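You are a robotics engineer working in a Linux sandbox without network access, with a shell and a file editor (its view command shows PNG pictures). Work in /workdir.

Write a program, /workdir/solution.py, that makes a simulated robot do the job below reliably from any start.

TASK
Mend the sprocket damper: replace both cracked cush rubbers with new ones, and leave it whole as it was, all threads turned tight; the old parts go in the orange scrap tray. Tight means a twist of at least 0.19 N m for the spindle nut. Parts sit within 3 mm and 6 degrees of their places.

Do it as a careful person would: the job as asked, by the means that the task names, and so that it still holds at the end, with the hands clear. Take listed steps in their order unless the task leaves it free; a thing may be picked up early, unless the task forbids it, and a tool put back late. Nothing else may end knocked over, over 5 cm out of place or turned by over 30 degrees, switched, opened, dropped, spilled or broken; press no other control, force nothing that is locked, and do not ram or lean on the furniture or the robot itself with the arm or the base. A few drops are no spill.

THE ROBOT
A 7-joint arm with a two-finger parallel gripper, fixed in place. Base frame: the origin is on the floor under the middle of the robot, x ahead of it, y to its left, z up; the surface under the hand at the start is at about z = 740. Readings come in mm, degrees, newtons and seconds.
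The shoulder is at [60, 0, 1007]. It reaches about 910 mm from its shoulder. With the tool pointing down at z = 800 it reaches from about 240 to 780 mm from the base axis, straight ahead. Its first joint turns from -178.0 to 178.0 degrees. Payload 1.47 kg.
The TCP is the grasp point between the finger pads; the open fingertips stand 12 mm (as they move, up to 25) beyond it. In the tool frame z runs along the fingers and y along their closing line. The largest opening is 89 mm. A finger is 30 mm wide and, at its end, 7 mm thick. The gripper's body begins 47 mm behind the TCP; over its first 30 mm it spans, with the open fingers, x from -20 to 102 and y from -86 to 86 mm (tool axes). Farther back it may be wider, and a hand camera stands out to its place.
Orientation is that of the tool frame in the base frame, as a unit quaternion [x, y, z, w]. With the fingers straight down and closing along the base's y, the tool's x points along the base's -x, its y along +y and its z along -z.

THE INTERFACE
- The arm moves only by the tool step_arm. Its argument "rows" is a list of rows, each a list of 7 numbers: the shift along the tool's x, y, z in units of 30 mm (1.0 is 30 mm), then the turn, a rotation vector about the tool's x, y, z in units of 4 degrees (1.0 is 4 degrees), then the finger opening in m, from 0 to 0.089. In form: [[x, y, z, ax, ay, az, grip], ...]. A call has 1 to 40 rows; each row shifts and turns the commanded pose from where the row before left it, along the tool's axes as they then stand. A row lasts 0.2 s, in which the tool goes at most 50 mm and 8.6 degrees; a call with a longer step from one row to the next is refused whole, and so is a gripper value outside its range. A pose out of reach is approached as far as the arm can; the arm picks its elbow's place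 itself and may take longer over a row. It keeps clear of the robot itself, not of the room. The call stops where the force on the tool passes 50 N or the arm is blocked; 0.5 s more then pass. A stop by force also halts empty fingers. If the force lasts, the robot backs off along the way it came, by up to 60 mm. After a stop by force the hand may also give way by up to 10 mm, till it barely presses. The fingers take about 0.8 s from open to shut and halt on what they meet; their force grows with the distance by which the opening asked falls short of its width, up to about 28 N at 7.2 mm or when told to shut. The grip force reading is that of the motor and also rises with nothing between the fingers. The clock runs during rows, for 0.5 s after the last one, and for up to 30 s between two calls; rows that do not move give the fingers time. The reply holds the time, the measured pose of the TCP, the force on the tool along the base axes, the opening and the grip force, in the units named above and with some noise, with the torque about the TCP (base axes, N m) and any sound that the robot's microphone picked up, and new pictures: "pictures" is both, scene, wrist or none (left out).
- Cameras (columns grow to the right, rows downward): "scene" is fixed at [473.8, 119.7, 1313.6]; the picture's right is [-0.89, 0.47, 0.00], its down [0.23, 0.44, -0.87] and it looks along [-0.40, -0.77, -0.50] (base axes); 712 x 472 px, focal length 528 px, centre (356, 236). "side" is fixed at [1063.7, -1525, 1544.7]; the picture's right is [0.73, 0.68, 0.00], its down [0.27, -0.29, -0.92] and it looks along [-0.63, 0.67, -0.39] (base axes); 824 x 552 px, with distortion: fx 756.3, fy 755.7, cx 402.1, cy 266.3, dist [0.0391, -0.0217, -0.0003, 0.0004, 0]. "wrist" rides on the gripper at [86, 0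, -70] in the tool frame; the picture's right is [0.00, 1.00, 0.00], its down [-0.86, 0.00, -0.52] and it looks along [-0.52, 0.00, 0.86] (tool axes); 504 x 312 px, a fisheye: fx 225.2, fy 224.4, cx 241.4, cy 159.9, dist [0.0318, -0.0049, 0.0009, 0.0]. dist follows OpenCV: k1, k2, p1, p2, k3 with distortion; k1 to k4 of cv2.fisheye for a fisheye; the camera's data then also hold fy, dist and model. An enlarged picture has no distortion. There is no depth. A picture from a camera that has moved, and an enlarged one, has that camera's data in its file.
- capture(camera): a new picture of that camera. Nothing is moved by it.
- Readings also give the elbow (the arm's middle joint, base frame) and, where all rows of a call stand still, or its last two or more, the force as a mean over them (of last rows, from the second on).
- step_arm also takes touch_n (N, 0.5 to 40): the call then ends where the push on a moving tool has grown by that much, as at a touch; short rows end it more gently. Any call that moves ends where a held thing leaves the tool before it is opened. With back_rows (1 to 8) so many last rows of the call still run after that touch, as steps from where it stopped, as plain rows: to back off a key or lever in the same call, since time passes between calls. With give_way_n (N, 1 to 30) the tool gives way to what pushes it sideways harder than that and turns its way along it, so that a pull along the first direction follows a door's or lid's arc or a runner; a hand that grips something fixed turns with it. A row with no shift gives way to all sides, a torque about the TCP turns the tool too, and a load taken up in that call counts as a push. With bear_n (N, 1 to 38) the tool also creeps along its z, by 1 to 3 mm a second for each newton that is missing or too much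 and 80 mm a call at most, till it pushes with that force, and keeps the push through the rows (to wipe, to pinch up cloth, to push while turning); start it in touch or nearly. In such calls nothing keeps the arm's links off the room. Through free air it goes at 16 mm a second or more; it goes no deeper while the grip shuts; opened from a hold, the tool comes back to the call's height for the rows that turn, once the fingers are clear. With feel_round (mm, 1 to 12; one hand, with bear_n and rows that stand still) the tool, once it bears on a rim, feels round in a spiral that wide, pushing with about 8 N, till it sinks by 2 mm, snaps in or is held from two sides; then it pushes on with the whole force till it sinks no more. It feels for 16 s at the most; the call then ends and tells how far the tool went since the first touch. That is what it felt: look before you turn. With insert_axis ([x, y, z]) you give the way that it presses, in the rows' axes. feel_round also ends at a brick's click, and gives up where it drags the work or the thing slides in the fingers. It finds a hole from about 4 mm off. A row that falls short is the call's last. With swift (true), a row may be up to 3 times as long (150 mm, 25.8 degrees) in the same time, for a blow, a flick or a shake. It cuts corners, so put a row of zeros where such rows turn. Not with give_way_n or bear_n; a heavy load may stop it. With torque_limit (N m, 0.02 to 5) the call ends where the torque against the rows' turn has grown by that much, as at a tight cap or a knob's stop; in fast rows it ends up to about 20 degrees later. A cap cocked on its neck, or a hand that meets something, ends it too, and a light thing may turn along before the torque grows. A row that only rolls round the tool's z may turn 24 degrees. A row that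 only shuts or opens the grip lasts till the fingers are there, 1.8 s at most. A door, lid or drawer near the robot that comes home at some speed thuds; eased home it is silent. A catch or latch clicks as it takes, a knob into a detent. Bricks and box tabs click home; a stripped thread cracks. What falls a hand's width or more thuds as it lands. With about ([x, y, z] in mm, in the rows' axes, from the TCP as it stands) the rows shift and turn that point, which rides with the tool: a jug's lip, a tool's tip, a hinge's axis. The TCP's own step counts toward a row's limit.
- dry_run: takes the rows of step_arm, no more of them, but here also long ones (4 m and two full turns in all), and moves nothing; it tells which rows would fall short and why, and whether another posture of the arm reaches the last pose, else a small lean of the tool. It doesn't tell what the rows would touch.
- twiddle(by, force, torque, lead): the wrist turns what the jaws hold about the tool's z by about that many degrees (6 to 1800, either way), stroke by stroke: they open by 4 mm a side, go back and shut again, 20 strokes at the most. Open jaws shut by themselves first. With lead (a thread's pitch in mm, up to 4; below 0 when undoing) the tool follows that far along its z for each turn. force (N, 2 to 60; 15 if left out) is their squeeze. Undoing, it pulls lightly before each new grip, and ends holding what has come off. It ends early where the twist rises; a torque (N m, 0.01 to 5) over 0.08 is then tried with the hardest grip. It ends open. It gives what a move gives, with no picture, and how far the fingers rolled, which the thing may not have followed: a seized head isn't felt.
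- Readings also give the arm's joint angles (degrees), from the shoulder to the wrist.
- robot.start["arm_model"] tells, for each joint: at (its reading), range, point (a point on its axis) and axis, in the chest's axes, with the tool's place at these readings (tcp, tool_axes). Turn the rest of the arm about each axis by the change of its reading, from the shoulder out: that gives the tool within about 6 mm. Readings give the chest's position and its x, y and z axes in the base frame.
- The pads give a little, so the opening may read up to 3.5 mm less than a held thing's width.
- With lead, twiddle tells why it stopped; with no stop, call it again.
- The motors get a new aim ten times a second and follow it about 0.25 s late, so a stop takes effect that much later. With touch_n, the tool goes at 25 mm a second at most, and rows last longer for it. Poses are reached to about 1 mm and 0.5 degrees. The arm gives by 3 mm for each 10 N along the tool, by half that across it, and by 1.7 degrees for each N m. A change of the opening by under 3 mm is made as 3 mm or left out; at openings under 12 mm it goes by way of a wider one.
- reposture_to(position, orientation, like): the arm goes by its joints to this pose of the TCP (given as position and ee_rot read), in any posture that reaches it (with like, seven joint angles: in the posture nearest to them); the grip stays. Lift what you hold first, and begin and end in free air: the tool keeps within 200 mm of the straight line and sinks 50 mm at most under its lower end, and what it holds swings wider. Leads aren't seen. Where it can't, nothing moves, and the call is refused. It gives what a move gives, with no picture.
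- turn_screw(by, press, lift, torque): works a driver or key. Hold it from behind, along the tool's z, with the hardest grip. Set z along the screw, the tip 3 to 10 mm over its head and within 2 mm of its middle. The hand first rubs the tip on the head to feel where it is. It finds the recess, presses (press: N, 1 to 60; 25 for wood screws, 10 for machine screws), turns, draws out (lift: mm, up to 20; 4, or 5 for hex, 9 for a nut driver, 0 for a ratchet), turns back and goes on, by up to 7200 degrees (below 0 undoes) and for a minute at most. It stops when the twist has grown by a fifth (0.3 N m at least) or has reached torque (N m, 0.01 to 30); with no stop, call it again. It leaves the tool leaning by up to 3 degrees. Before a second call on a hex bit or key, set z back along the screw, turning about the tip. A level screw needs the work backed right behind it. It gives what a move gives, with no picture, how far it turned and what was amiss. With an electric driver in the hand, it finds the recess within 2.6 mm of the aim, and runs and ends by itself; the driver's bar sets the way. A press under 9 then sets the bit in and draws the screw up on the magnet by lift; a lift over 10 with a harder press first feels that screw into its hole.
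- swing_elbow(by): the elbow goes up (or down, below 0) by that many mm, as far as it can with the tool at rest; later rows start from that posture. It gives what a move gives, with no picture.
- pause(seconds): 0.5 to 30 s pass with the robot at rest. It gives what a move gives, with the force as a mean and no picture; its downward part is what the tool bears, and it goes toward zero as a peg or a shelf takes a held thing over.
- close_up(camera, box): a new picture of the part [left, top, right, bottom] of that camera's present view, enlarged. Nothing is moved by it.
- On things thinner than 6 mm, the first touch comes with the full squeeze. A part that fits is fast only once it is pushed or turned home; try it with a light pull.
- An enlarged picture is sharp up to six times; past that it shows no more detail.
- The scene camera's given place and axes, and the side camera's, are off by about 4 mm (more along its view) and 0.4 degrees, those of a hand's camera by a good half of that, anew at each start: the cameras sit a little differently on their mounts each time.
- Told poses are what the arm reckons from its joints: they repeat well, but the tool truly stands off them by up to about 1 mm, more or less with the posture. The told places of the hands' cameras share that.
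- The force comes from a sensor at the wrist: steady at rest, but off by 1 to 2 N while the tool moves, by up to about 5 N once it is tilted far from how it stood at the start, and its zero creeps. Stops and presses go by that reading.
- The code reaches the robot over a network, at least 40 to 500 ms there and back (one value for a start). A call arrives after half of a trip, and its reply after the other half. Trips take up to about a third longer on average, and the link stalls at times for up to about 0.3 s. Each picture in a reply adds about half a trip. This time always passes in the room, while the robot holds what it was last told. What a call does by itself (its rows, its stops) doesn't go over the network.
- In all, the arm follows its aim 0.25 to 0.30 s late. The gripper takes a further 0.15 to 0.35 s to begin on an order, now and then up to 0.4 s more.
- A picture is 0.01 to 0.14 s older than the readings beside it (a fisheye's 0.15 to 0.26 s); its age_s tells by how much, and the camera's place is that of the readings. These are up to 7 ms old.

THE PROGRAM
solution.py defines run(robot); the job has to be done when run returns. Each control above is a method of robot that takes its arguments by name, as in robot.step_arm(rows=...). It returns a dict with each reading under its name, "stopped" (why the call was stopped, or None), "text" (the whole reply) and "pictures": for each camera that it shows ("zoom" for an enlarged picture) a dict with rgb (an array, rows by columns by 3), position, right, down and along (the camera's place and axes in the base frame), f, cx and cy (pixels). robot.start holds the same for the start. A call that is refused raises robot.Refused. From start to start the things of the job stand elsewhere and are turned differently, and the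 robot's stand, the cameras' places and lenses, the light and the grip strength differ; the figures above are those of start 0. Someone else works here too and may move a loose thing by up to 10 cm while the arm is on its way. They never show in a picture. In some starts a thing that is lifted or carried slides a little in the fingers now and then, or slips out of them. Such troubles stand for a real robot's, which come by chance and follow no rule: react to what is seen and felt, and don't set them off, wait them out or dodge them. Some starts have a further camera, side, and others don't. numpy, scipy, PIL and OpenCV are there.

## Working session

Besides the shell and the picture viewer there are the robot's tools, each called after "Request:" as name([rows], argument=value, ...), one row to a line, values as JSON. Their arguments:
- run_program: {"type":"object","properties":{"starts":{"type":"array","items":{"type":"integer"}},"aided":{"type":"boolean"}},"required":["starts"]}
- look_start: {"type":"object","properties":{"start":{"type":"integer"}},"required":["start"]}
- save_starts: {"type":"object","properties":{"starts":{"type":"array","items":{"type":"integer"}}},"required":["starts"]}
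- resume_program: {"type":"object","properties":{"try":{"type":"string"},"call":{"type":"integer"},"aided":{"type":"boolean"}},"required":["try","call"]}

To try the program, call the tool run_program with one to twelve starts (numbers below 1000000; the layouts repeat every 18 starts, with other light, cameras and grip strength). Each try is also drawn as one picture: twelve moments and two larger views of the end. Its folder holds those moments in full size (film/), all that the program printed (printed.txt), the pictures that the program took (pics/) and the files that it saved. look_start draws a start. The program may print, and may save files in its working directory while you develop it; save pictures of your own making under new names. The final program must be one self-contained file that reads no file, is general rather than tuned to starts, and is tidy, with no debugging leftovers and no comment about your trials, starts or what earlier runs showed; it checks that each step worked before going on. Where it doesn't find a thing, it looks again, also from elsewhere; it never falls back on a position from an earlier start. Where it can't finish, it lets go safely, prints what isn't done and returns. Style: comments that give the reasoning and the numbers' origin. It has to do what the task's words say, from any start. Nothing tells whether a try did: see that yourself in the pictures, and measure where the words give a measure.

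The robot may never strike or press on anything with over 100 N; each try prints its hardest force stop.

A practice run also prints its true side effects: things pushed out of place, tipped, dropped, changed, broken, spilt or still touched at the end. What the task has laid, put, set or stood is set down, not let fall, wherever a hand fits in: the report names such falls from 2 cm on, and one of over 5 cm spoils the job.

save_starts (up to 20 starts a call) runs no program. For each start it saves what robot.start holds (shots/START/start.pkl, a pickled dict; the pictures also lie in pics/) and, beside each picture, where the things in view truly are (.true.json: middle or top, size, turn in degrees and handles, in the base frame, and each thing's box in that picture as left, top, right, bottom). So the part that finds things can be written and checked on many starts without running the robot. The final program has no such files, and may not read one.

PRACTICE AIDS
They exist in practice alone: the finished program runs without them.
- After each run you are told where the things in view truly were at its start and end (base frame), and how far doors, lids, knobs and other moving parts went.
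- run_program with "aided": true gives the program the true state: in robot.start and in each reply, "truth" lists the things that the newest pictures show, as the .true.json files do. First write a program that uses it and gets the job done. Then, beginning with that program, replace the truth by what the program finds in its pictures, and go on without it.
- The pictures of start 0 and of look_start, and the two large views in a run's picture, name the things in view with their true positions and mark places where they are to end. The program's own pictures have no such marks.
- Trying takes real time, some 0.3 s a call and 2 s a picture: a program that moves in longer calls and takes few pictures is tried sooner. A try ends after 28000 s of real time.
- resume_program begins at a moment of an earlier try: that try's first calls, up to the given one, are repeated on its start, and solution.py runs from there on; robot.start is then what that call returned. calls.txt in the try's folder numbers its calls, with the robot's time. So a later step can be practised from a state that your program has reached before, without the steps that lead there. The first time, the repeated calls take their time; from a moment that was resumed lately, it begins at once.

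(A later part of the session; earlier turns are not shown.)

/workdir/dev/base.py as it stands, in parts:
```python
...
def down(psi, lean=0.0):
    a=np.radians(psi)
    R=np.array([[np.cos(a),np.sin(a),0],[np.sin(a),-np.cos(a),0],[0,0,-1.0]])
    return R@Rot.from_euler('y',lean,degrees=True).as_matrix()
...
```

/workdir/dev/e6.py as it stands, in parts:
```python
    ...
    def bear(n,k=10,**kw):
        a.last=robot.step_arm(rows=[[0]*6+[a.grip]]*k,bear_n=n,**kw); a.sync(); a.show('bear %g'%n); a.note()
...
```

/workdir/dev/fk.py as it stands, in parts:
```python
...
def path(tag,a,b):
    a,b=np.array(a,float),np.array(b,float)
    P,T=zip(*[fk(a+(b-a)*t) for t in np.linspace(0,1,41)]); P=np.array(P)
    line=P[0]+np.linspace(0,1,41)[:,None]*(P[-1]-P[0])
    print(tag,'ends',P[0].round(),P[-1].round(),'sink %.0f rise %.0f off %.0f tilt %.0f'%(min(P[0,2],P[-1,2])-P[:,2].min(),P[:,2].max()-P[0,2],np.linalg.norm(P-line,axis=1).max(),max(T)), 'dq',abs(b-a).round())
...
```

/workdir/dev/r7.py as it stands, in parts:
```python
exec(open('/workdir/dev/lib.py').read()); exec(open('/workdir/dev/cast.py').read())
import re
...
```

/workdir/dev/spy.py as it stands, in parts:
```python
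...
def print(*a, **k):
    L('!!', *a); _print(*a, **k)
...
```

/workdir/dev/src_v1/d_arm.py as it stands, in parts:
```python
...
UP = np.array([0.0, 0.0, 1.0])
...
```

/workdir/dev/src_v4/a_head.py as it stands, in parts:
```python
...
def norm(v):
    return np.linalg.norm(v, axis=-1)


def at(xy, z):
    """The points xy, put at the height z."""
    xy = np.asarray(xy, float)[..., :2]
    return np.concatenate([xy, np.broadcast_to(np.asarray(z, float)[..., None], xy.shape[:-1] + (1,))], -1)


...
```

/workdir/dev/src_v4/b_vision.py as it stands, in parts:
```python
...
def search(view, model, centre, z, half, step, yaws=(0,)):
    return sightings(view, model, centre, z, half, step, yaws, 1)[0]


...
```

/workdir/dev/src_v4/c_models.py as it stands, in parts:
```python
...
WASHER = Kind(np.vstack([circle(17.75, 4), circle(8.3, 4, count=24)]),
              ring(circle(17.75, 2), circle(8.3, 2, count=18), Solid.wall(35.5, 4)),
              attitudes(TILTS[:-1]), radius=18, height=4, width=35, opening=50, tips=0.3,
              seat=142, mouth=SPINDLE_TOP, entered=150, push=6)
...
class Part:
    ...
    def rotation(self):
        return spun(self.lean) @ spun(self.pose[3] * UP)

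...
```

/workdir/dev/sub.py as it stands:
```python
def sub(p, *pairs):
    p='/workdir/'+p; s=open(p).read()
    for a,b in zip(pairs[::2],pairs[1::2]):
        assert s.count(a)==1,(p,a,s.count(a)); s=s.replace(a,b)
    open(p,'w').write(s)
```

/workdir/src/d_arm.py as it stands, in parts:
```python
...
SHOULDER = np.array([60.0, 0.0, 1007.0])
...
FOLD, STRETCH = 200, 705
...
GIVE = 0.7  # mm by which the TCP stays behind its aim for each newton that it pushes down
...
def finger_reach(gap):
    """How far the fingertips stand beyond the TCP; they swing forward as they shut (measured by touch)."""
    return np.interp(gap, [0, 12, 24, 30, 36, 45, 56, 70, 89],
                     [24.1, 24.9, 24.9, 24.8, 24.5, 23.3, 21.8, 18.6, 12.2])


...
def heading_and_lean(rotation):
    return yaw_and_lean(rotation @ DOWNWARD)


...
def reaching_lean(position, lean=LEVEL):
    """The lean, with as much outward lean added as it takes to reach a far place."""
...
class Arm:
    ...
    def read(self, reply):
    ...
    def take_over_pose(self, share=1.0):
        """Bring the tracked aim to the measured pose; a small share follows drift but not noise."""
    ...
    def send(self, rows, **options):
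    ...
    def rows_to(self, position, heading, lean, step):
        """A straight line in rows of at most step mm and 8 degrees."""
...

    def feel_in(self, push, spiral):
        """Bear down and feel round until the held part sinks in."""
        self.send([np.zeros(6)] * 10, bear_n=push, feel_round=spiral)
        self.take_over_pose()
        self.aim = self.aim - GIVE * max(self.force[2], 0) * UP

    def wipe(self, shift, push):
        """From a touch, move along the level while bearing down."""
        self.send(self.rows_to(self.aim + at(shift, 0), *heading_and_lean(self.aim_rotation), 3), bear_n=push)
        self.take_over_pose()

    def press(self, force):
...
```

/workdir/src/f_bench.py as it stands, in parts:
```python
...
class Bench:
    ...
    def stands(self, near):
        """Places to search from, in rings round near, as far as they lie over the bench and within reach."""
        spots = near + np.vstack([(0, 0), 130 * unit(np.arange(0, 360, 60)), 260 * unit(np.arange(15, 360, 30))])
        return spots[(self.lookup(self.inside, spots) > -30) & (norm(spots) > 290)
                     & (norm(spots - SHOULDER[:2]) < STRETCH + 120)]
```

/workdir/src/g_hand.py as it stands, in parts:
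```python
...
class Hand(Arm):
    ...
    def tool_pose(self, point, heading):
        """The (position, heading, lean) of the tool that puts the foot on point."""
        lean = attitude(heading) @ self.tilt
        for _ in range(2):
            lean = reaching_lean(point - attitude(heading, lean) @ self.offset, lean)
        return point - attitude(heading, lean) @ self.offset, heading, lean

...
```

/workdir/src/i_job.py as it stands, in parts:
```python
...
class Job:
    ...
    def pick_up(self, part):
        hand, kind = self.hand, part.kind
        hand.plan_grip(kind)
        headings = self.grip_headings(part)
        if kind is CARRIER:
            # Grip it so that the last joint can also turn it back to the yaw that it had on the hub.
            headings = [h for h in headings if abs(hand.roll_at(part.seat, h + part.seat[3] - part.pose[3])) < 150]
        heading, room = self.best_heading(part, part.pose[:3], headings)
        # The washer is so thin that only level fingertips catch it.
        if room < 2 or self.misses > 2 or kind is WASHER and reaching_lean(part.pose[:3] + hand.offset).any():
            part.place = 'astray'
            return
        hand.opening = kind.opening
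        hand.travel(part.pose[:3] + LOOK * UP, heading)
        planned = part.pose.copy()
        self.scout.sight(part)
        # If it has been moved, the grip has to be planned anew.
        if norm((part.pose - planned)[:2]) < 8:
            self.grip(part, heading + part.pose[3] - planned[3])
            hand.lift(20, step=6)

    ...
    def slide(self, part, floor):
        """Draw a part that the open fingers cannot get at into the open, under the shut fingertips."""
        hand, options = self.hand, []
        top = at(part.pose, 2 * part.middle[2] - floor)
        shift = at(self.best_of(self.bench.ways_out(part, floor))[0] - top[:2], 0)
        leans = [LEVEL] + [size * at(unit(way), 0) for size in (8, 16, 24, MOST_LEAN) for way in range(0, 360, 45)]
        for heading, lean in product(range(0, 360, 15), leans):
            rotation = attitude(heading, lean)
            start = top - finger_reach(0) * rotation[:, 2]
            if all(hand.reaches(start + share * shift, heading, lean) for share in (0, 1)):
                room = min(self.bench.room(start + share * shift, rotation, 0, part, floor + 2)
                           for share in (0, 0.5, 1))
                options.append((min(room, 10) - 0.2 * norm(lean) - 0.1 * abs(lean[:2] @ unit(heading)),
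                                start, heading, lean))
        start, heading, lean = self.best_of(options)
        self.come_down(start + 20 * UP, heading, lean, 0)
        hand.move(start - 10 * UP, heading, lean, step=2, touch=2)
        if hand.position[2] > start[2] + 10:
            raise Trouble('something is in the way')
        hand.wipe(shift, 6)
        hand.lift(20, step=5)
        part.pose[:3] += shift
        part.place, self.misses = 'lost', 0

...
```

```bash
cd /workdir && cp dev/final_056.py solution.py; sed -n '/DROP nut/,$p' runs/058_start179/log.txt | grep -v "step 2  \[" | cut -c1-250 | head -90; echo; grep -n -B8 -A3 "did not come" runs/058_start158/log.txt | cut -c1-220
```

```text
  DROP nut far [444.9 731.3 748.9]
      #36 t239 step 1  [438.9, 719.1, 772.5] F [-0.1, 0.0, 0.2] gap 40.2 0.0 q1 -5 q7 9.1 ez 1059  
      #37 t240 step 5  [438.9, 719.2, 772.6] F [-0.1, 0.0, 0.2] gap 40.2 0.0 q1 -5 q7 9.1 ez 1059  
      #38 t250 step 10 {'touch_n': 10} [440.4, 721.8, 971.2] F [0.0, 0.2, 0.0] gap 40.2 0.0 q1 -5 q7 6.7 ez 1121  
!! nut: DROP
> find nut #38 t250
> hunt nut #38 t250
      #39 t254 step 16  [340.3, 695.3, 984.0] F [0.1, 0.0, 0.3] gap 88.9 0.1 q1 +2 q7 115.9 ez 1173  
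      #42 t260 step 16  [308.8, 713.7, 983.0] F [0.1, 0.1, 0.2] gap 88.9 0.1 q1 -9 q7 5.8 ez 1177  
      #45 t265 step 16  [272.6, 714.3, 984.0] F [0.2, 0.3, 0.3] gap 88.9 0.0 q1 -19 q7 -105.5 ez 1174  
  GUESS nut stand [314.9 731.3] 0.32 [279.6 628.  752.9] t75 | 0.31 [262.7 731.8 769.7] t9 | 0.30 [287.6 637.8 764.8] t72 | 0.28 [315.  670.8 760.6] t88 ('true', [445.0, 731.0, 747.0], 0)
      #48 t271 step 5  [339.0, 615.6, 985.5] F [0.0, 0.0, 0.1] gap 88.9 0.0 q1 -16 q7 -107.6 ez 1175  
      #51 t276 step 17  [395.7, 646.8, 984.4] F [0.1, 0.1, 0.4] gap 88.9 0.0 q1 -8 q7 5.0 ez 1186  
      #54 t282 step 17  [400.7, 584.0, 984.4] F [-0.1, 0.1, 0.0] gap 88.9 0.0 q1 +3 q7 115.4 ez 1185  
  GUESS nut stand [379.9 618.8] 0.79 [445.7 732.5 745. ] t0 | 0.30 [324.1 666.3 753.9] t81 | 0.30 [431.  530.4 754.7] t71 | 0.26 [329.2 663.7 759.7] t74 ('true', [445.0, 731.0, 747.0], 0)
      #57 t290 step 4  [422.6, 668.1, 963.2] F [0.0, 0.2, 0.2] gap 88.9 0.1 q1 +3 q7 117.4 ez 1172  
      #60 t295 step 16  [414.7, 673.3, 962.2] F [0.1, 0.0, 0.2] gap 88.9 0.0 q1 -9 q7 6.3 ez 1172  
      #63 t300 step 16  [404.6, 677.9, 962.9] F [-0.3, 0.2, 0.0] gap 88.9 0.1 q1 -18 q7 -106.7 ez 1161  
  FOUND nut score 0.84 loose [445.7 732.5 746.9] tilt 0 ('true', [445.0, 731.0, 747.0], 0, 'err', array([ 0.7,  1.5, -0.1]))
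> pick_up nut #65 t301
  HEAD 420 room 24 [445.7 732.5 740.1]
      #66 t306 step 17  [438.0, 715.6, 949.9] F [1.0, -0.2, -0.3] gap 39.9 0.0 q1 -7 q7 9.2 ez 1150  
      #67 t308 step 7  [438.9, 720.5, 838.1] F [0.2, 0.0, 0.4] gap 39.9 0.0 q1 -6 q7 9.4 ez 1095  
  SIGHT nut scores 0.86 0.13 [445.6 732.3 740.1 149.6] ('true', [445.0, 731.0, 747.0], 0, 'err', array([0.6, 1.3]))
      #69 t310 step 5  [439.0, 720.0, 782.9] F [0.0, 0.1, 0.4] gap 39.9 0.1 q1 -5 q7 9.8 ez 1066  
      #70 t311 step 6 {'touch_n': 4} [439.3, 720.4, 768.9] F [0.0, -0.2, 1.0] gap 39.9 0.0 q1 -5 q7 9.8 ez 1057 row 6: TOUCH now lies on the row's line, as far along as the 
!! nut: the fingers did not come down beside it
      #71 t319 step 19 {'touch_n': 20} [439.6, 719.9, 951.3] F [0.1, -0.1, 0.3] gap 39.9 0.1 q1 -5 q7 8.0 ez 1131  
> find nut #71 t319
> hunt nut #71 t319
      #72 t323 step 16  [338.2, 693.1, 982.5] F [0.1, 0.0, 0.1] gap 88.9 0.0 q1 +3 q7 115.5 ez 1183  
      #75 t328 step 16  [308.8, 712.9, 982.9] F [0.2, -0.1, 0.4] gap 88.9 0.0 q1 -8 q7 5.9 ez 1180  
      #78 t334 step 16  [273.7, 715.5, 983.2] F [0.3, -0.1, 0.2] gap 88.9 0.0 q1 -18 q7 -105.6 ez 1172  
  GUESS nut stand [315.6 732.3] 0.33 [286.9 637.1 764.7] t72 | 0.32 [279.7 627.3 751.1] t74 | 0.23 [330.9 665.5 762.1] t82 | 0.22 [381.8 636.2 821.7] t73 ('true', [445.0, 731.0, 747.0], 0)
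      #81 t340 step 5  [339.1, 616.9, 986.0] F [0.1, 0.0, 0.6] gap 88.9 0.1 q1 -16 q7 -107.6 ez 1175  
      #84 t345 step 17  [395.9, 648.3, 983.5] F [-0.2, 0.1, 0.2] gap 88.9 0.0 q1 -7 q7 4.6 ez 1183  
      #87 t350 step 17  [401.4, 585.5, 985.5] F [-0.1, 0.0, 0.2] gap 88.9 0.1 q1 +3 q7 115.7 ez 1184  
  GUESS nut stand [380.6 619.7] 0.79 [445.6 732.2 745.2] t0 | 0.31 [323.5 666.1 753.6] t82 | 0.27 [352.  574.6 859.2] t60 | 0.27 [328.8 663.3 759.9] t77 ('true', [445.0, 731.0, 747.0], 0)
      #90 t359 step 4  [422.9, 667.7, 962.0] F [0.0, 0.1, 0.0] gap 88.9 0.0 q1 +3 q7 116.8 ez 1172  
      #93 t364 step 16  [413.8, 673.2, 963.2] F [0.0, 0.3, 0.3] gap 88.9 0.1 q1 -8 q7 5.7 ez 1172  
      #96 t369 step 16  [405.8, 678.0, 962.9] F [-0.1, 0.5, 0.3] gap 88.9 0.1 q1 -18 q7 -106.1 ez 1161  
  FOUND nut score 0.84 loose [445.5 732.3 747.5] tilt 0 ('true', [445.0, 731.0, 747.0], 0, 'err', array([0.5, 1.3, 0.5]))
> pick_up nut #98 t370
  HEAD 419 room 24 [445.5 732.3 740.1]
      #99 t374 step 17  [437.5, 716.2, 950.7] F [0.1, 0.3, 0.3] gap 39.5 0.1 q1 -7 q7 9.1 ez 1151  
      #100 t376 step 7  [438.7, 719.8, 838.4] F [-0.1, 0.5, 0.2] gap 39.5 0.0 q1 -6 q7 9.0 ez 1095  
  SIGHT nut scores 0.86 0.12 [445.5 732.5 740.1 149.5] ('true', [445.0, 731.0, 747.0], 0, 'err', array([0.5, 1.5]))
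      #102 t378 step 5  [439.2, 720.8, 782.9] F [0.0, 0.3, 0.4] gap 39.5 0.1 q1 -5 q7 9.3 ez 1065  
      #103 t380 step 6 {'touch_n': 4} [439.2, 721.0, 769.0] F [-0.1, 0.1, 0.7] gap 39.5 0.2 q1 -5 q7 9.4 ez 1056 row 6: TOUCH now lies on the row's line, as far along as the 
!! nut: the fingers did not come down beside it
      #104 t388 step 19 {'touch_n': 20} [439.5, 719.9, 951.9] F [0.0, 0.1, 0.3] gap 39.5 0.0 q1 -5 q7 7.3 ez 1128  
> find nut #104 t388
> hunt nut #104 t388
      #105 t392 step 16  [337.8, 693.6, 983.2] F [0.1, 0.3, 0.1] gap 88.9 0.1 q1 +3 q7 115.5 ez 1182  
      #108 t397 step 16  [308.8, 713.1, 982.6] F [0.1, 0.2, 0.2] gap 88.9 0.1 q1 -8 q7 5.2 ez 1179  
      #111 t402 step 16  [274.1, 715.8, 983.6] F [0.2, 0.3, 0.4] gap 88.9 0.1 q1 -18 q7 -105.6 ez 1172  
  GUESS nut stand [315.5 732.5] 0.30 [315.5 670.8 761.4] t90 | 0.30 [287.5 638.  765.3] t73 | 0.28 [280.3 628.5 756. ] t69 | 0.24 [330.7 666.  763.5] t75 ('true', [445.0, 731.0, 747.0], 0)
      #114 t408 step 5  [339.4, 617.4, 985.9] F [0.0, 0.2, 1.3] gap 88.9 0.1 q1 -16 q7 -108.0 ez 1175  
      #117 t414 step 17  [395.4, 648.5, 983.5] F [-0.2, 0.3, 0.5] gap 88.9 0.0 q1 -7 q7 4.6 ez 1184  
      #120 t419 step 17  [401.5, 584.9, 985.6] F [0.0, 0.3, 0.2] gap 88.9 0.0 q1 +3 q7 115.4 ez 1183  
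  GUESS nut stand [380.5 619.9] 0.78 [445.7 732.3 745. ] t0 | 0.32 [323.6 665.7 754.4] t81 | 0.31 [352.  575.1 858.6] t60 | 0.29 [431.5 530.2 752.8] t65 ('true', [445.0, 731.0, 747.0], 0)
      #123 t427 step 4  [423.7, 668.4, 962.7] F [-0.1, 0.1, 0.7] gap 88.9 0.0 q1 +3 q7 117.1 ez 1172  
      #126 t432 step 16  [414.2, 672.3, 963.1] F [-0.3, 0.0, 1.0] gap 88.9 0.1 q1 -9 q7 5.9 ez 1172  
      #129 t438 step 16  [404.5, 678.3, 963.2] F [-0.4, 0.2, 0.6] gap 88.9 0.0 q1 -17 q7 -107.0 ez 1159  
  FOUND nut score 0.83 loose [445.6 732.4 746.7] tilt 0 ('true', [445.0, 731.0, 747.0], 0, 'err', array([ 0.6,  1.4, -0.3]))
> pick_up nut #131 t439
  HEAD 419 room 24 [445.6 732.4 740.1]
> salvage nut #131 t439
> slide nut #131 t439
      #132 t442 step 12  [446.2, 720.2, 963.3] F [-0.2, 0.1, 0.5] gap 0.0 19.2 q1 -17 q7 -45.4 ez 1123  
      #133 t450 step 34 {'touch_n': 5} [445.9, 719.5, 796.7] F [-0.1, 0.3, 1.5] gap 0.0 19.1 q1 -15 q7 -48.4 ez 1044  the forearm leant on something, up to 27 N
      #136 t454 step 16 {'touch_n': 2} [445.7, 719.6, 783.5] F [0.0, 0.3, 1.0] gap 0.0 18.7 q1 -14 q7 -48.7 ez 1037 row 8: TOUCH now lies on the row's line, as far along as the 
      #137 t460 step 30 {'bear_n': 6} [461.5, 655.0, 768.6] F [-2.3, 7.6, 13.5] gap 0.0 18.7 q1 -24 q7 -52.8 ez 1094  
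  salvage WAY OUT [ 15.6 -88.6   0. ]
      #138 t462 step 5  [462.6, 648.1, 774.2] F [-0.1, 0.1, 0.5] gap 0.0 18.8 q1 -24 q7 -52.4 ez 1100  
!! nut: the arm fell short of its aim
      #139 t470 step 18 {'touch_n': 20} [462.4, 647.9, 950.8] F [0.0, 0.4, 0.2] gap 0.0 18.9 q1 -25 q7 -49.0 ez 1171  
> find nut #139 t470
> hunt nut #139 t470
      #140 t473 step 13  [273.9, 716.5, 983.0] F [-0.5, 0.4, 0.4] gap 88.9 0.0 q1 -20 q7 -103.5 ez 1168  
      #143 t478 step 16  [308.7, 714.1, 981.4] F [0.1, 0.4, 0.5] gap 88.9 0.0 q1 -10 q7 7.2 ez 1175  
      #146 t484 step 16  [337.8, 693.5, 982.4] F [-0.6, -0.1, 0.1] gap 88.9 0.1 q1 +0 q7 116.6 ez 1181  
  GUESS nut stand [315.6 732.4] 0.32 [286.6 637.2 762.9] t74 | 0.29 [330.2 665.8 763.2] t75 | 0.28 [279.6 628.2 755.7] t69 | 0.25 [314.8 671.4 761. ] t85 ('true', [446.0, 731.0, 747.0], 0)
      #149 t490 step 6  [401.2, 585.1, 985.3] F [-0.3, 0.2, 0.3] gap 88.9 0.1 q1 +2 q7 116.3 ez 1184  
      #152 t496 step 17  [396.2, 648.9, 983.6] F [-0.2, 0.4, 1.1] gap 88.9 0.0 q1 -9 q7 5.2 ez 1181  
      #155 t501 step 17  [340.5, 616.7, 985.3] F [-0.3, 0.0, 0.4] gap 88.9 0.0 q1 -16 q7 -107.4 ez 1173  
  GUESS nut stand [380.6 619.8] 0.78 [446.3 732.7 744.9] t0 | 0.27 [323.5 666.9 751.7] t86 | 0.27 [352.2 574.3 858.7] t61 | 0.25 [412.7 578.3 767. ] t70 ('true', [446.0, 731.0, 747.0], 0)
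      #158 t509 step 4  [404.2, 677.2, 962.8] F [-0.3, 0.3, 0.8] gap 88.9 0.0 q1 -17 q7 -107.1 ez 1162  
      #161 t514 step 16  [414.8, 672.9, 962.5] F [-0.1, 0.4, 0.5] gap 88.9 0.0 q1 -7 q7 5.5 ez 1170  
      #164 t520 step 16  [423.8, 668.0, 962.7] F [-0.5, 0.5, 0.4] gap 88.9 0.0 q1 +4 q7 116.2 ez 1174  

305-      #253 t659 step 5  [222.5, -604.5, 954.0] F [-0.1, 0.1, 0.1] gap 21.2 0.3 q1 +2 q7 -119.4 ez 1226  
306-> pick_up washer #253 t659
307-  HEAD 295 room 20 [  78.5 -548.9  739.2]
308-      #254 t663 step 14  [78.7, -549.4, 951.7] F [0.1, -0.3, 0.2] gap 50.0 0.0 q1 +20 q7 -28.0 ez 1273  
309-      #255 t665 step 7  [78.5, -549.4, 838.3] F [0.0, 0.1, 0.4] gap 50.0 0.0 q1 +19 q7 -31.2 ez 1251  
310-  SIGHT washer scores 0.95 0.08 [  78.3 -549.1  739.2    0. ] ('true', [79.0, -549.0, 742.0], 0, 'err', array([-0.7, -0.1]))
311-      #257 t666 step 5  [78.7, -549.4, 780.0] F [-0.1, 0.3, 0.0] gap 50.0 0.1 q1 +18 q7 -33.3 ez 1231  
312-      #258 t669 step 11 {'touch_n': 2} [78.2, -549.6, 765.1] F [0.0, 0.2, 0.7] gap 50.0 0.3 q1 +18 q7 -34.0 ez 1225 row 10: TOUCH now lies on the row's line, as far along as th 
313:!! washer: the fingers did not come down beside it
314-      #259 t677 step 19 {'touch_n': 20} [78.6, -549.4, 951.2] F [-0.1, 0.1, 0.1] gap 50.0 0.1 q1 +21 q7 -28.4 ez 1272  
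315-> find washer #259 t677
316-> hunt washer #259 t677
```

```bash
cd /workdir && sed -n 316,350p runs/058_start158/log.txt | cut -c1-200; python - <<'E'
import glob,re
out=[]
for f in sorted(glob.glob('runs/04[4-8]_*/log.txt')+glob.glob('runs/05*/log.txt')):
    L=open(f).read().split('\n'); z=None
    for i,l in enumerate(L):
        if 'SURVEY z' in l: z=float(l.split()[2])
        if l.startswith('> pick_up washer'):
            for m in L[i+1:i+9]:
                if m.startswith('>'): break
                if "'touch_n': 2" in m:
                    p=eval(re.search(r"\} (\[.*?\])",m).group(1)); out.append((round(p[2]-z,1),f.split('/')[1]))
out.sort(); print([o[0] for o in out]); print(out[-5:])
E
```

```text
> hunt washer #259 t677
      #260 t678 step 1  [78.4, -549.6, 953.5] F [0.0, 0.3, 0.1] gap 88.8 0.0 q1 +21 q7 -28.4 ez 1273  
      #261 t682 step 13  [112.5, -528.3, 983.9] F [-0.1, 0.0, 0.0] gap 88.8 0.0 q1 +13 q7 -118.5 ez 1283  
      #262 t682 step 2  [112.3, -528.1, 983.7] F [-0.1, 0.0, 0.0] gap 88.8 0.0 q1 +13 q7 -118.4 ez 1284  
      #264 t686 step 16  [79.2, -589.0, 984.1] F [-0.1, 0.1, 0.1] gap 88.8 0.1 q1 +21 q7 -7.3 ez 1250  
      #265 t688 step 2  [79.2, -588.9, 984.0] F [0.1, 0.1, 0.1] gap 88.8 0.1 q1 +21 q7 -7.5 ez 1251  
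      #267 t691 step 16  [43.4, -530.4, 983.9] F [-0.2, 0.1, 0.1] gap 88.8 0.1 q1 +44 q7 107.3 ez 1279  
      #268 t692 step 2  [43.5, -530.5, 983.9] F [0.0, 0.1, 0.0] gap 88.8 0.1 q1 +44 q7 107.2 ez 1279  
  GUESS washer stand [  78.3 -549.1] 0.85 [ 111.1 -510.2  739. ] t0 | 0.85 [ 111.1 -510.2  739. ] t0 | 0.85 [ 111.1 -510.2  739. ] t0 | 0.85 [ 111.1 -510.1  739. ] t0 ('true', [112.0, -511.0, 742.0], 
      #270 t696 step 3  [98.5, -504.0, 964.6] F [-0.2, -0.2, 0.1] gap 88.8 0.1 q1 +45 q7 113.0 ez 1289  
      #271 t697 step 2  [98.8, -503.8, 964.4] F [-0.2, 0.2, 0.2] gap 88.8 0.0 q1 +45 q7 112.4 ez 1289  
      #273 t701 step 16  [112.7, -525.2, 964.7] F [0.1, 0.1, -0.1] gap 88.8 0.0 q1 +31 q7 -5.6 ez 1281  
      #274 t702 step 2  [112.2, -524.3, 964.5] F [0.0, -0.1, 0.1] gap 88.8 0.1 q1 +32 q7 -5.4 ez 1281  
      #276 t706 step 16  [122.1, -501.9, 965.2] F [0.0, 0.1, 0.1] gap 88.8 0.1 q1 +23 q7 -121.8 ez 1291  
      #277 t707 step 2  [123.3, -501.9, 964.9] F [-0.2, 0.2, 0.2] gap 88.8 0.1 q1 +23 q7 -121.1 ez 1290  
  FOUND washer score 0.97 loose [ 111.4 -510.1  740. ] tilt 0 ('true', [112.0, -511.0, 742.0], 0, 'err', array([-0.6,  0.9, -2. ]))
> pick_up washer #278 t707
  HEAD 365 room 17 [ 111.4 -510.1  739.2]
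      #279 t708 step 4  [111.5, -510.2, 951.8] F [-0.1, 0.4, 0.4] gap 50.0 0.0 q1 +26 q7 -93.1 ez 1288  
      #280 t710 step 7  [111.0, -510.4, 838.6] F [0.0, 0.1, 0.0] gap 50.0 0.0 q1 +24 q7 -97.5 ez 1268  
  SIGHT washer scores 0.98 0.03 [ 111.5 -510.2  739.2    0. ] ('true', [112.0, -511.0, 742.0], 0, 'err', array([-0.5,  0.8]))
      #282 t712 step 5  [111.3, -510.0, 779.9] F [-0.1, 0.4, 0.2] gap 50.0 0.0 q1 +22 q7 -100.6 ez 1248  
      #283 t715 step 11 {'touch_n': 2} [111.8, -510.2, 761.9] F [0.0, -0.3, 0.9] gap 50.0 0.0 q1 +21 q7 -101.5 ez 1241 row 11: TOUCH now lies on the row's line, as far along as th 
      #284 t716 step 1  [111.8, -510.6, 763.7] F [-0.2, 1.3, 4.4] gap 34.4 22.7 q1 +21 q7 -101.3 ez 1241  
  GRIP gap 34.4 offset [-0.3 -0.4 24.5] tilt [ 0.  0. -0.]
      #285 t717 step 4  [111.3, -510.1, 783.9] F [0.1, -0.1, -0.1] gap 34.4 22.8 q1 +22 q7 -100.2 ez 1250  
      #286 t725 step 17 {'touch_n': 20} [111.6, -509.9, 952.6] F [-0.2, 0.2, -0.4] gap 34.4 22.6 q1 +26 q7 -93.0 ez 1287  
> fit washer #286 t725
  HEAD 340 room 20 [ 222.5 -604.3  881.2]
      #287 t727 step 6  [222.3, -604.8, 952.8] F [-0.2, 0.1, -0.2] gap 34.4 23.2 q1 +18 q7 -63.0 ez 1223  
      #288 t728 step 2  [223.0, -603.9, 945.3] F [0.0, 0.2, -0.3] gap 34.4 22.8 q1 +17 q7 -63.0 ez 1222  
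      #289 t729 step 5 {'touch_n': 3} [222.9, -604.8, 932.4] F [0.1, 0.0, -0.1] gap 34.4 23.0 q1 +18 q7 -63.2 ez 1220  
      #290 t730 step 2  [222.8, -604.9, 932.7] F [0.0, 0.2, -0.1] gap 34.4 23.3 q1 +18 q7 -63.2 ez 1220  
      #291 t734 step 10 {'bear_n': 6, 'feel_round': 3} [222.2, -604.2, 905.3] F [-0.3, 0.1, 0.4] gap 34.4 23.1 q1 +18 q7 -63.7 ez 1218 row 10: it sank and bears again, or is held from two sides;  the 
      #292 t736 step 1  [222.2, -604.2, 905.3] F [-0.1, 0.3, 0.1] gap 49.6 0.0 q1 +18 q7 -63.7 ez 1218  
[22.3, 22.3, 22.6, 22.6, 22.6, 22.6, 22.7, 22.7, 22.7, 22.8, 22.8, 22.8, 22.8, 22.8, 22.8, 22.8, 22.8, 22.9, 22.9, 22.9, 22.9, 22.9, 22.9, 22.9, 22.9, 23.0, 23.0, 23.0, 23.0, 23.2, 23.5, 25.9, 212.0]
[(23.0, '053_start163'), (23.2, '046_start145'), (23.5, '046_start138'), (25.9, '058_start158'), (212.0, '058_start158')]
```

```bash
cd /workdir && python - <<'E'
import sys; sys.path.insert(0,'/workdir/dev')
from sub import sub
sub('src/f_bench.py', "(norm(spots - SHOULDER[:2]) < STRETCH + 120)]", "(norm(spots - SHOULDER[:2]) < STRETCH + 150)]")
sub('src/i_job.py', """        # The washer is so thin that only level fingertips catch it.
        if room < 2 or self.misses > 2 or kind is WASHER and reaching_lean(part.pose[:3] + hand.offset).any():
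""", """        # Far out the hand leans, and the corner of a finger, 15 mm from its middle, may meet the bench too soon.
        dip = 15 * np.sin(np.radians(norm(hand.tool_pose(part.pose[:3], heading)[2])))
        if room < 2 or self.misses > 2 or dip > kind.tips:
""",
"""            start = top - finger_reach(0) * rotation[:, 2]
""", """            # Leaning fingertips touch with their lowest edge, which is put in the middle to catch in the bore.
            start = top - rotation @ [*(np.sign(rotation[2, :2].round(1)) * (-13, -5)), finger_reach(0)]
""")
sub('src/d_arm.py', """    def feel_in(self, push, spiral):
        \"\"\"Bear down and feel round until the held part sinks in.\"\"\"
        self.send([np.zeros(6)] * 10, bear_n=push, feel_round=spiral)
        self.take_over_pose()
        self.aim = self.aim - GIVE * max(self.force[2], 0) * UP

    def wipe(self, shift, push):
        \"\"\"From a touch, move along the level while bearing down.\"\"\"
        self.send(self.rows_to(self.aim + at(shift, 0), *heading_and_lean(self.aim_rotation), 3), bear_n=push)
        self.take_over_pose()
""", """    def bear(self, rows, push, **options):
        self.send(rows, bear_n=push, **options)
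        self.take_over_pose()
        self.aim = self.aim - GIVE * max(self.force[2], 0) * UP

    def feel_in(self, push, spiral):
        \"\"\"Bear down and feel round until the held part sinks in.\"\"\"
        self.bear([np.zeros(6)] * 10, push, feel_round=spiral)

    def wipe(self, shift, push):
        \"\"\"From a touch, move along the level while bearing down.\"\"\"
        self.bear(self.rows_to(self.aim + at(shift, 0), *heading_and_lean(self.aim_rotation), 3), push)
""")
E
sed -n '/DROP nut/,$p' runs/058_start141/log.txt | grep -v "step 2  \[" | cut -c1-230 | sed -n '/slide nut/,$p' | head -60
```

```text
> slide nut #106 t398
      #107 t406 step 32  [839.3, 243.3, 963.1] F [-0.4, -0.2, -0.2] gap 0.0 20.9 q1 -4 q7 -103.0 ez 1130  
      #108 t413 step 34 {'touch_n': 5} [838.5, 243.4, 794.6] F [-0.8, -0.7, 0.1] gap 0.0 20.8 q1 -3 q7 -96.8 ez 1068  
      #110 t416 step 15 {'touch_n': 2} [838.5, 243.6, 781.8] F [-0.1, 0.0, 0.1] gap 0.0 20.7 q1 -3 q7 -96.5 ez 1060 row 9: TOUCH now lies on the row's line, as far along as the 
      #111 t425 step 37 {'bear_n': 6} [772.8, 196.7, 766.8] F [16.4, 8.5, 11.9] gap 0.0 21.2 q1 -3 q7 -84.2 ez 1144  
  salvage WAY OUT [-95.3 -55.    0. ]
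      #112 t426 step 5  [765.5, 196.3, 768.1] F [12.9, 9.6, -4.6] gap 0.0 21.2 q1 -4 q7 -86.3 ez 1149  
!! nut: the arm fell short of its aim
      #113 t434 step 19 {'touch_n': 20} [760.1, 187.0, 953.3] F [0.0, -0.4, -0.5] gap 0.0 21.1 q1 -11 q7 -98.5 ez 1225  
> find nut #113 t434
> hunt nut #113 t434
      #114 t437 step 7  [716.4, 351.5, 985.6] F [-0.2, -0.7, 0.5] gap 88.9 0.2 q1 -16 q7 -108.1 ez 1193  
!! nut: the arm fell short of its aim
> find nut #114 t437
> hunt nut #114 t437
      #117 t442 step 16  [738.4, 333.4, 983.5] F [-0.1, -0.2, 0.3] gap 88.9 0.0 q1 -3 q7 2.0 ez 1180  
      #120 t447 step 16  [751.5, 302.5, 982.9] F [-0.2, -0.5, 0.0] gap 88.9 0.1 q1 +8 q7 112.3 ez 1179  
  GUESS nut stand [786.3 356.3] 0.27 [831.4 341.5 752.4] t72 | 0.26 [896.8 325.4 750.9] t86 | 0.24 [706.5 343.3 751.4] t60 | 0.23 [780.8 330.1 755.7] t68 ('true', [860.0, 234.0, 747.0], 0)
      #123 t452 step 5  [711.9, 203.5, 984.2] F [-0.3, -0.2, -0.5] gap 88.9 0.1 q1 +9 q7 111.9 ez 1185  
      #126 t458 step 17  [751.5, 254.9, 982.8] F [-0.2, -0.7, -0.6] gap 88.9 0.1 q1 -2 q7 1.3 ez 1185  
      #129 t463 step 17  [688.4, 268.6, 984.7] F [0.1, -0.9, -1.1] gap 88.9 0.0 q1 -12 q7 -110.7 ez 1183  
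  GUESS nut stand [721.3 243.7] 0.33 [699.5 189.8 754.3] t75 | 0.23 [670.2 225.4 786.5] t69 | 0.22 [685.6 210.  748.7] t69 | 0.22 [665.1 252.3 776.9] t20 ('true', [860.0, 234.0, 747.0], 0)
      #132 t469 step 6  [754.2, 160.9, 984.0] F [-0.4, -0.7, -0.7] gap 88.9 0.2 q1 -11 q7 -110.8 ez 1183  
      #135 t475 step 17  [803.5, 134.5, 982.4] F [-0.2, -0.9, -0.9] gap 88.9 0.0 q1 -0 q7 0.4 ez 1180  
      #138 t481 step 17  [767.3, 92.8, 983.8] F [-0.2, -0.9, -0.7] gap 88.9 0.1 q1 +10 q7 111.1 ez 1181  
  GUESS nut stand [786.3 131.2] 0.80 [861.3 235.2 744.1] t1 | 0.33 [707.9 168.9 751.7] t89 | 0.32 [707.4 167.7 755. ] t85 | 0.30 [707.  188.2 762. ] t83 ('true', [860.0, 234.0, 747.0], 0)
      #141 t487 step 5  [792.5, 204.1, 962.7] F [-1.0, -0.5, 0.1] gap 88.9 0.0 q1 +10 q7 112.9 ez 1172  
      #144 t493 step 16  [790.0, 213.7, 963.1] F [-0.7, -0.7, -0.4] gap 88.9 0.2 q1 -2 q7 1.4 ez 1173  
      #147 t498 step 16  [786.9, 224.3, 961.8] F [-0.2, -0.9, -0.2] gap 88.9 0.1 q1 -13 q7 -110.4 ez 1166  
  FOUND nut score 0.83 loose [861.4 235.  745.4] tilt 0 ('true', [860.0, 234.0, 747.0], 0, 'err', array([ 1.4,  1. , -1.6]))
> pick_up nut #149 t499
  HEAD 382 room 56 [861.4 235.  739.6]
> salvage nut #149 t499
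> slide nut #149 t499
      #150 t504 step 21  [843.2, 233.4, 963.5] F [-0.3, -0.3, -0.6] gap 0.0 23.3 q1 +6 q7 36.9 ez 1133  
      #151 t512 step 34 {'touch_n': 5} [848.7, 235.1, 794.8] F [-0.6, -0.7, -0.4] gap 0.0 22.4 q1 +6 q7 39.7 ez 1057  
      #153 t515 step 15 {'touch_n': 2} [849.2, 234.9, 783.0] F [-0.1, -0.9, 0.3] gap 0.0 22.8 q1 +6 q7 40.2 ez 1050 row 9: TOUCH now lies on the row's line, as far along as the 
      #154 t522 step 32 {'bear_n': 6} [784.8, 222.6, 767.9] F [8.6, 0.5, 14.6] gap 0.0 22.2 q1 +11 q7 44.7 ez 1127  
  salvage WAY OUT [-93.6 -16.5   0. ]
      #155 t524 step 5  [775.9, 220.3, 768.3] F [0.2, -1.2, 0.1] gap 0.0 22.7 q1 +11 q7 44.0 ez 1133  
!! nut: the arm fell short of its aim
      #156 t532 step 19 {'touch_n': 20} [776.8, 219.4, 950.7] F [-0.2, -0.7, -0.6] gap 0.0 22.6 q1 +10 q7 39.2 ez 1206  
> find nut #156 t532
> hunt nut #156 t532
      #157 t535 step 12  [757.0, 292.6, 983.2] F [-0.5, -0.8, -0.1] gap 88.9 0.0 q1 +10 q7 110.8 ez 1176  
      #160 t540 step 16  [744.0, 321.5, 981.2] F [-0.5, -0.8, 0.1] gap 88.9 0.0 q1 -1 q7 0.5 ez 1182  
      #163 t546 step 16  [728.3, 352.1, 983.9] F [-0.9, -0.7, 0.3] gap 88.9 0.0 q1 -12 q7 -109.0 ez 1177  
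  GUESS nut stand [796.4 347.5] 0.79 [867.9 232.  745.2] t4 | 0.24 [811.2 341.  751.4] t74 | 0.24 [784.  328.8 757.4] t67 | 0.23 [745.7 343.2 751.3] t64 ('true', [866.0, 231.0, 747.0], 0)
      #166 t551 step 6  [787.6, 220.7, 962.6] F [-0.7, -0.4, -0.6] gap 88.9 0.0 q1 -11 q7 -111.7 ez 1169  
      #169 t556 step 16  [791.0, 210.2, 963.0] F [-0.3, -0.8, -0.2] gap 88.9 0.1 q1 +0 q7 0.2 ez 1174  
      #172 t562 step 16  [793.4, 200.7, 962.8] F [-0.5, -1.1, -0.5] gap 88.9 0.1 q1 +11 q7 111.6 ez 1169  
  FOUND nut score 0.83 loose [867.4 231.5 745.4] tilt 0 ('true', [866.0, 231.0, 747.0], 0, 'err', array([ 1.4,  0.5, -1.6]))
> pick_up nut #174 t563
  HEAD 383 room 56 [867.4 231.5 739.6]
> salvage nut #174 t563
> slide nut #174 t563
      #175 t566 step 13  [845.2, 228.2, 962.4] F [-0.5, -0.8, 0.0] gap 0.0 20.5 q1 +7 q7 35.8 ez 1129  
      #176 t574 step 34 {'touch_n': 5} [853.6, 231.9, 794.6] F [-0.6, -0.6, -0.3] gap 0.0 20.4 q1 +6 q7 38.6 ez 1047  
      #179 t578 step 15 {'touch_n': 2} [855.0, 232.1, 782.8] F [-0.6, -0.9, 0.1] gap 0.0 20.4 q1 +6 q7 38.7 ez 1036 row 9: TOUCH now lies on the row's line, as far along as the 
      #180 t586 step 34 {'bear_n': 6} [789.7, 200.9, 768.0] F [7.8, 2.3, 13.9] gap 0.0 20.0 q1 +11 q7 40.3 ez 1129  
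```

```bash
cd /workdir && cat src/*.py dev/spy.py dev/far.py > solution.py && python -m py_compile solution.py && echo ok
```

```text
ok
```

Request:
run_program(starts=[179,141], aided=true)

```text
start 179: the program ran to its end; ended at 1195 s after 462 calls; force stops 0; side effects: none; picture: runs/059_start179/film.png
truly, at the start (base frame, mm): black cush rubber middle [201.0, 621.0, 753.0], turned -65.0 degrees; black cush rubber middle [322.0, 606.0, 819.0], turned -135.0 degrees; black cush rubber middle [262.0, 731.0, 753.0], turned -27.0 degrees; sprocket carrier middle [329.0, 562.0, 840.0], turned -135.0 degrees; wheel spacer middle [329.0, 562.0, 874.0], turned -135.0 degrees; spindle washer middle [329.0, 562.0, 884.0], turned -135.0 degrees; spindle nut middle [329.0, 562.0, 893.0], turned -135.0 degrees; cracked cush rubber middle [368.0, 582.0, 819.0], turned -135.0 degrees; cracked cush rubber middle [285.0, 569.0, 819.0], turned -135.0 degrees; w scrap top [130.0, 490.0, 744.0], turned -126.0 degrees; orange scrap tray middle [130.0, 490.0, 755.0], turned -126.0 degrees; sprocket damper leaflet middle [463.0, 402.0, 873.0], turned -132.0 degrees
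truly, at the end (base frame, mm): black cush rubber middle [201.0, 621.0, 753.0], turned -65.0 degrees; black cush rubber middle [322.0, 606.0, 819.0], turned -135.0 degrees; black cush rubber middle [262.0, 731.0, 753.0], turned -27.0 degrees; sprocket carrier middle [329.0, 562.0, 840.0], turned -136.0 degrees; wheel spacer middle [328.0, 562.0, 874.0], turned -136.0 degrees; spindle washer middle [459.0, 611.0, 742.0], turned -116.0 degrees; spindle nut middle [140.0, 613.0, 747.0], turned 150.0 degrees; cracked cush rubber middle [368.0, 582.0, 819.0], turned -135.0 degrees; cracked cush rubber middle [285.0, 569.0, 819.0], turned -135.0 degrees; w scrap top [130.0, 490.0, 744.0], turned -126.0 degrees; sprocket damper leaflet middle [467.0, 399.0, 873.0], turned -132.0 degrees; engine leaflet middle [754.0, 378.0, 873.0], turned 45.0 degrees
nut: DROP
washer: DROP
washer: the fingers shut to 0.0 mm
washer: stopped in row 2: the held thing left the tool; the commanded pose is now the measured one
washer: stopped in row 13: the arm was blocked (forearm on something outside); the commanded pose is now the measured one
washer: the fingers shut to 0.0 mm
washer: stopped in row 2: the held thing left the tool; the commanded pose is now the measured one
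washer: the fingers shut to 21.3 mm
washer: the fingers shut to 0.0 mm
washer: stopped in row 2: the held thing left the tool; the commanded pose is now the measured one
washer: the fingers shut to 0.0 mm
washer: stopped in row 2: the held thing left the tool; the commanded pose is now the measured one
washer: the fingers shut to 0.0 mm
washer: stopped in row 2: the held thing left the tool; the commanded pose is now the measured one
Not done: the washer could not be brought to its place. the new rubber is not fitted; the new rubber is not fitted; the carrier is not fitted; the spacer is not fitted; the washer is not fitted; the nut is not fitted

start 141: the program ran to its end; ended at 1585 s after 612 calls; force stops 0; side effects: w rubber1 on the floor; picture: runs/059_start141/film.png
truly, at the start (base frame, mm): black cush rubber middle [665.0, 247.0, 753.0], turned 84.0 degrees; black cush rubber middle [656.0, 150.0, 819.0], turned 180.0 degrees; black cush rubber middle [500.0, 211.0, 753.0], turned 103.0 degrees; black cush rubber middle [588.0, 101.0, 819.0], turned 180.0 degrees; sprocket carrier middle [630.0, 115.0, 840.0], turned 180.0 degrees; wheel spacer middle [630.0, 115.0, 874.0], turned 180.0 degrees; spindle washer middle [630.0, 115.0, 884.0], turned 180.0 degrees; spindle nut middle [630.0, 115.0, 893.0], turned 180.0 degrees; cracked cush rubber middle [604.0, 150.0, 819.0], turned 180.0 degrees; w scrap top [441.0, 94.0, 744.0], turned 16.0 degrees; sprocket damper leaflet middle [618.0, -98.0, 873.0], turned 180.0 degrees; orange scrap tray middle [441.0, 94.0, 755.0], turned 16.0 degrees
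truly, at the end (base frame, mm): black cush rubber middle [630.0, 71.0, 819.0], turned 180.0 degrees; black cush rubber middle [662.0, 1156.0, 13.0], turned 65.0 degrees; black cush rubber middle [656.0, 150.0, 819.0], turned 180.0 degrees; black cush rubber middle [605.0, 151.0, 819.0], turned 71.0 degrees; black cush rubber middle [588.0, 101.0, 819.0], turned 180.0 degrees; sprocket carrier middle [396.0, 244.0, 766.0], turned -179.0 degrees; wheel spacer middle [513.0, 293.0, 748.0], turned 179.0 degrees; spindle washer middle [614.0, 285.0, 742.0], turned -78.0 degrees; spindle nut middle [353.0, -21.0, 747.0], turned 133.0 degrees; cracked cush rubber middle [472.0, 92.0, 757.0], turned -177.0 degrees; cracked cush rubber middle [418.0, 88.0, 757.0], turned 40.0 degrees; w scrap top [441.0, 94.0, 744.0], turned 16.0 degrees; orange scrap tray middle [441.0, 94.0, 755.0], turned 16.0 degrees; sprocket damper leaflet middle [619.0, -99.0, 873.0], turned 180.0 degrees
nut: DROP
washer: DROP
spacer: DROP
new rubber: it slipped out of the fingers
new rubber: the fingers did not come down beside it
new rubber: DROP
new rubber: it slipped out of the fingers
new rubber: it does not stand where it was
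new rubber: it did not come to rest on a flat place
new rubber: it did not come to rest on a flat place
new rubber: it did not come to rest on a flat place
new rubber: it did not come to rest on a flat place
new rubber: it did not come to rest on a flat place
new rubber: it did not come to rest on a flat place
new rubber: it did not come to rest on a flat place
new rubber: it did not come to rest on a flat place
new rubber: it did not come to rest on a flat place
new rubber: it did not come to rest on a flat place
new rubber: it did not come to rest on a flat place
new rubber: it did not come to rest on a flat place
Not done: the new rubber could not be brought to its place. the new rubber is not fitted; the carrier is not fitted; the spacer is not fitted; the washer is not fitted; the nut is not fitted
```

```bash
cd /workdir && cp dev/final_056.py solution.py; grep -n "^!!\|DROP\|FOUND\|GRIP\|^> " runs/059_start141/log.txt | cut -c1-200 | sed -n '1,140p'
```

```text
1:> survey #0 t0
15:> take_off nut #24 t31
22:  GRIP gap 24.0 offset [-0.6 -0.9 27.7] tilt [-0.  0.  0.]
32:  DROP nut far [842.9 259.5 747.2]
36:!! nut: DROP
37:> find nut #40 t266
38:> hunt nut #40 t266
52:  FOUND nut score 0.83 loose [846.2 259.7 745.8] tilt 1 ('true', [845.0, 259.0, 747.0], 0, 'err', array([ 1.2,  0.7, -1.2]))
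53:> pick_up nut #58 t297
55:> salvage nut #58 t297
63:  GRIP gap 24.0 offset [-4.9 -0.3 30.4] tilt [-0. 30.  0.]
66:> park nut #67 t327
77:> take_off washer #76 t347
84:  GRIP gap 35.2 offset [ 0.3 -0.1 24. ] tilt [-0.  0.  0.]
91:  DROP washer far [810.8 247.5 745.3]
95:!! washer: DROP
96:> find washer #89 t381
97:> hunt washer #89 t381
111:  FOUND washer score 0.86 loose [813.3 248.  739.9] tilt 1 ('true', [812.0, 247.0, 742.0], 0, 'err', array([ 1.3,  1. , -2.1]))
112:> pick_up washer #107 t411
114:> salvage washer #107 t411
115:> slide washer #107 t411
124:> find washer #114 t445
125:> hunt washer #114 t445
140:  FOUND washer score 0.97 loose [726.8 248.6 739.8] tilt 1 ('true', [726.0, 248.0, 742.0], 0, 'err', array([ 0.8,  0.6, -2.2]))
141:> pick_up washer #133 t476
143:> salvage washer #133 t476
151:  GRIP gap 34.8 offset [ 7.5  0.  24.2] tilt [-0.  -0.1  0. ]
154:> park washer #142 t507
165:> take_off spacer #151 t523
173:  GRIP gap 24.9 offset [-0.   0.2 28.3] tilt [-0.  0.  0.]
180:  DROP spacer far [838.8 171.7 744.6]
184:!! spacer: DROP
185:> find spacer #165 t557
186:> hunt spacer #165 t557
200:  FOUND spacer score 0.71 loose [839.4 174.1 745.3] tilt 1 ('true', [838.0, 173.0, 748.0], 0, 'err', array([ 1.4,  1.1, -2.7]))
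201:> pick_up spacer #183 t587
203:> salvage spacer #183 t587
209:  GRIP gap 24.9 offset [-4.7  0.2 30.6] tilt [-0.  29.9  0. ]
212:> park spacer #190 t614
223:> take_off carrier #199 t632
231:  GRIP gap 47.5 offset [-0.3 -0.8 59.3] tilt [-0.  0.  0.]
234:> park carrier #207 t649
244:> cracked_rubbers carrier #215 t663
253:> take_off cracked rubber #225 t680
260:  GRIP gap 26.4 offset [ 0.2  0.7 39.7] tilt [-0.  0.  0.]
263:> scrap cracked rubber #232 t694
264:> find_tray #232 t694
277:> take_off cracked rubber #244 t715
284:  GRIP gap 26.4 offset [-0.2 -0.1 39.4] tilt [-0.  0.  0.]
287:> scrap cracked rubber #251 t730
288:> find_tray #251 t730
301:> pick_up new rubber #263 t749
309:  GRIP gap 26.8 offset [-0.5 -0.2 39.1] tilt [-0.  0.  0.]
312:!! new rubber: it slipped out of the fingers
313:> find new rubber #271 t765
314:> hunt new rubber #271 t765
315:> find_tray #271 t765
357:  FOUND new rubber score 0.60 loose [465.2 280.8 751.6] tilt 1 ('true', [464.0, 280.0, 753.0], 0, 'err', array([ 1.2,  0.8, -1.4]))
358:> pick_up new rubber #328 t861
361:> salvage new rubber #329 t862
367:!! new rubber: the fingers did not come down beside it
369:> find new rubber #335 t886
370:> hunt new rubber #335 t886
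371:> find_tray #335 t886
387:  FOUND new rubber score 0.59 loose [465.6 280.6 751.3] tilt 2 ('true', [465.0, 280.0, 753.0], 0, 'err', array([ 0.6,  0.6, -1.7]))
388:> pick_up new rubber #356 t921
391:> salvage new rubber #357 t922
392:> slide new rubber #357 t922
403:> find new rubber #366 t953
404:> hunt new rubber #366 t953
405:> find_tray #366 t953
421:  FOUND new rubber score 0.57 loose [476.7 276.4 751.2] tilt 1 ('true', [476.0, 276.0, 753.0], 0, 'err', array([ 0.7,  0.4, -1.8]))
422:> pick_up new rubber #387 t991
425:> salvage new rubber #388 t992
431:  GRIP gap 27.3 offset [-7.9  0.8 31. ] tilt [-0.  0.  0.]
434:> park new rubber #395 t1021
445:> pick_up new rubber #404 t1040
452:  GRIP gap 27.3 offset [-1.1  0.4 39.2] tilt [-0.  0.  0.]
459:  DROP new rubber far [839.4 270.9 746. ]
463:!! new rubber: DROP
464:> find new rubber #417 t1076
465:> hunt new rubber #417 t1076
466:> find_tray #417 t1076
482:  FOUND new rubber score 0.70 loose [842.1 272.3 750.1] tilt 3 ('true', [841.0, 271.0, 753.0], 0, 'err', array([ 1.1,  1.3, -2.9]))
483:> pick_up new rubber #438 t1112
491:  GRIP gap 26.8 offset [-0.6  0.  38.3] tilt [-0.5 30.   0. ]
494:> park new rubber #446 t1134
498:!! new rubber: it slipped out of the fingers
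500:> find new rubber #449 t1145
501:> hunt new rubber #449 t1145
502:> find_tray #449 t1145
518:  FOUND new rubber score 0.83 loose [685.  265.9 752.1] tilt 2 ('true', [684.0, 265.0, 753.0], 0, 'err', array([ 1. ,  0.9, -0.9]))
519:> pick_up new rubber #470 t1182
529:  GRIP gap 26.4 offset [ 0.3  0.2 39.2] tilt [-0.  0.  0.]
532:> fit new rubber #480 t1204
544:> press_home new rubber #490 t1225
560:> pick_up new rubber #503 t1244
565:!! new rubber: it does not stand where it was
567:> find new rubber #507 t1253
568:> hunt new rubber #507 t1253
569:> find_tray #507 t1253
585:  FOUND new rubber score 0.46 astray [564.2 250.3 738.7] tilt 7 ('true', [605.0, 151.0, 819.0], 0, 'err', array([-40.8,  99.3, -80.3]))
587:> salvage new rubber #529 t1291
595:  GRIP gap 27.3 offset [-3.8  0.4 44.8] tilt [-0.  15.1  0. ]
598:> park new rubber #538 t1320
604:!! new rubber: it did not come to rest on a flat place
606:> park new rubber #543 t1340
612:!! new rubber: it did not come to rest on a flat place
614:> park new rubber #548 t1360
621:!! new rubber: it did not come to rest on a flat place
624:> park new rubber #555 t1385
631:!! new rubber: it did not come to rest on a flat place
633:> park new rubber #561 t1406
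639:!! new rubber: it did not come to rest on a flat place
641:> park new rubber #566 t1426
648:!! new rubber: it did not come to rest on a flat place
650:> park new rubber #572 t1445
657:!! new rubber: it did not come to rest on a flat place
659:> park new rubber #578 t1466
666:!! new rubber: it did not come to rest on a flat place
668:> park new rubber #584 t1487
674:!! new rubber: it did not come to rest on a flat place
676:> park new rubber #589 t1506
682:!! new rubber: it did not come to rest on a flat place
684:> park new rubber #594 t1527
691:!! new rubber: it did not come to rest on a flat place
693:> park new rubber #600 t1547
699:!! new rubber: it did not come to rest on a flat place
700:!! Not done: the new rubber could not be brought to its place. the new rubber is not fitted; the carrier is not fitted; the spacer is not fitted; the washer is not fitted; the nut is not fitted
701:> stand_down #604 t1558
702:> park new rubber #604 t1558
```

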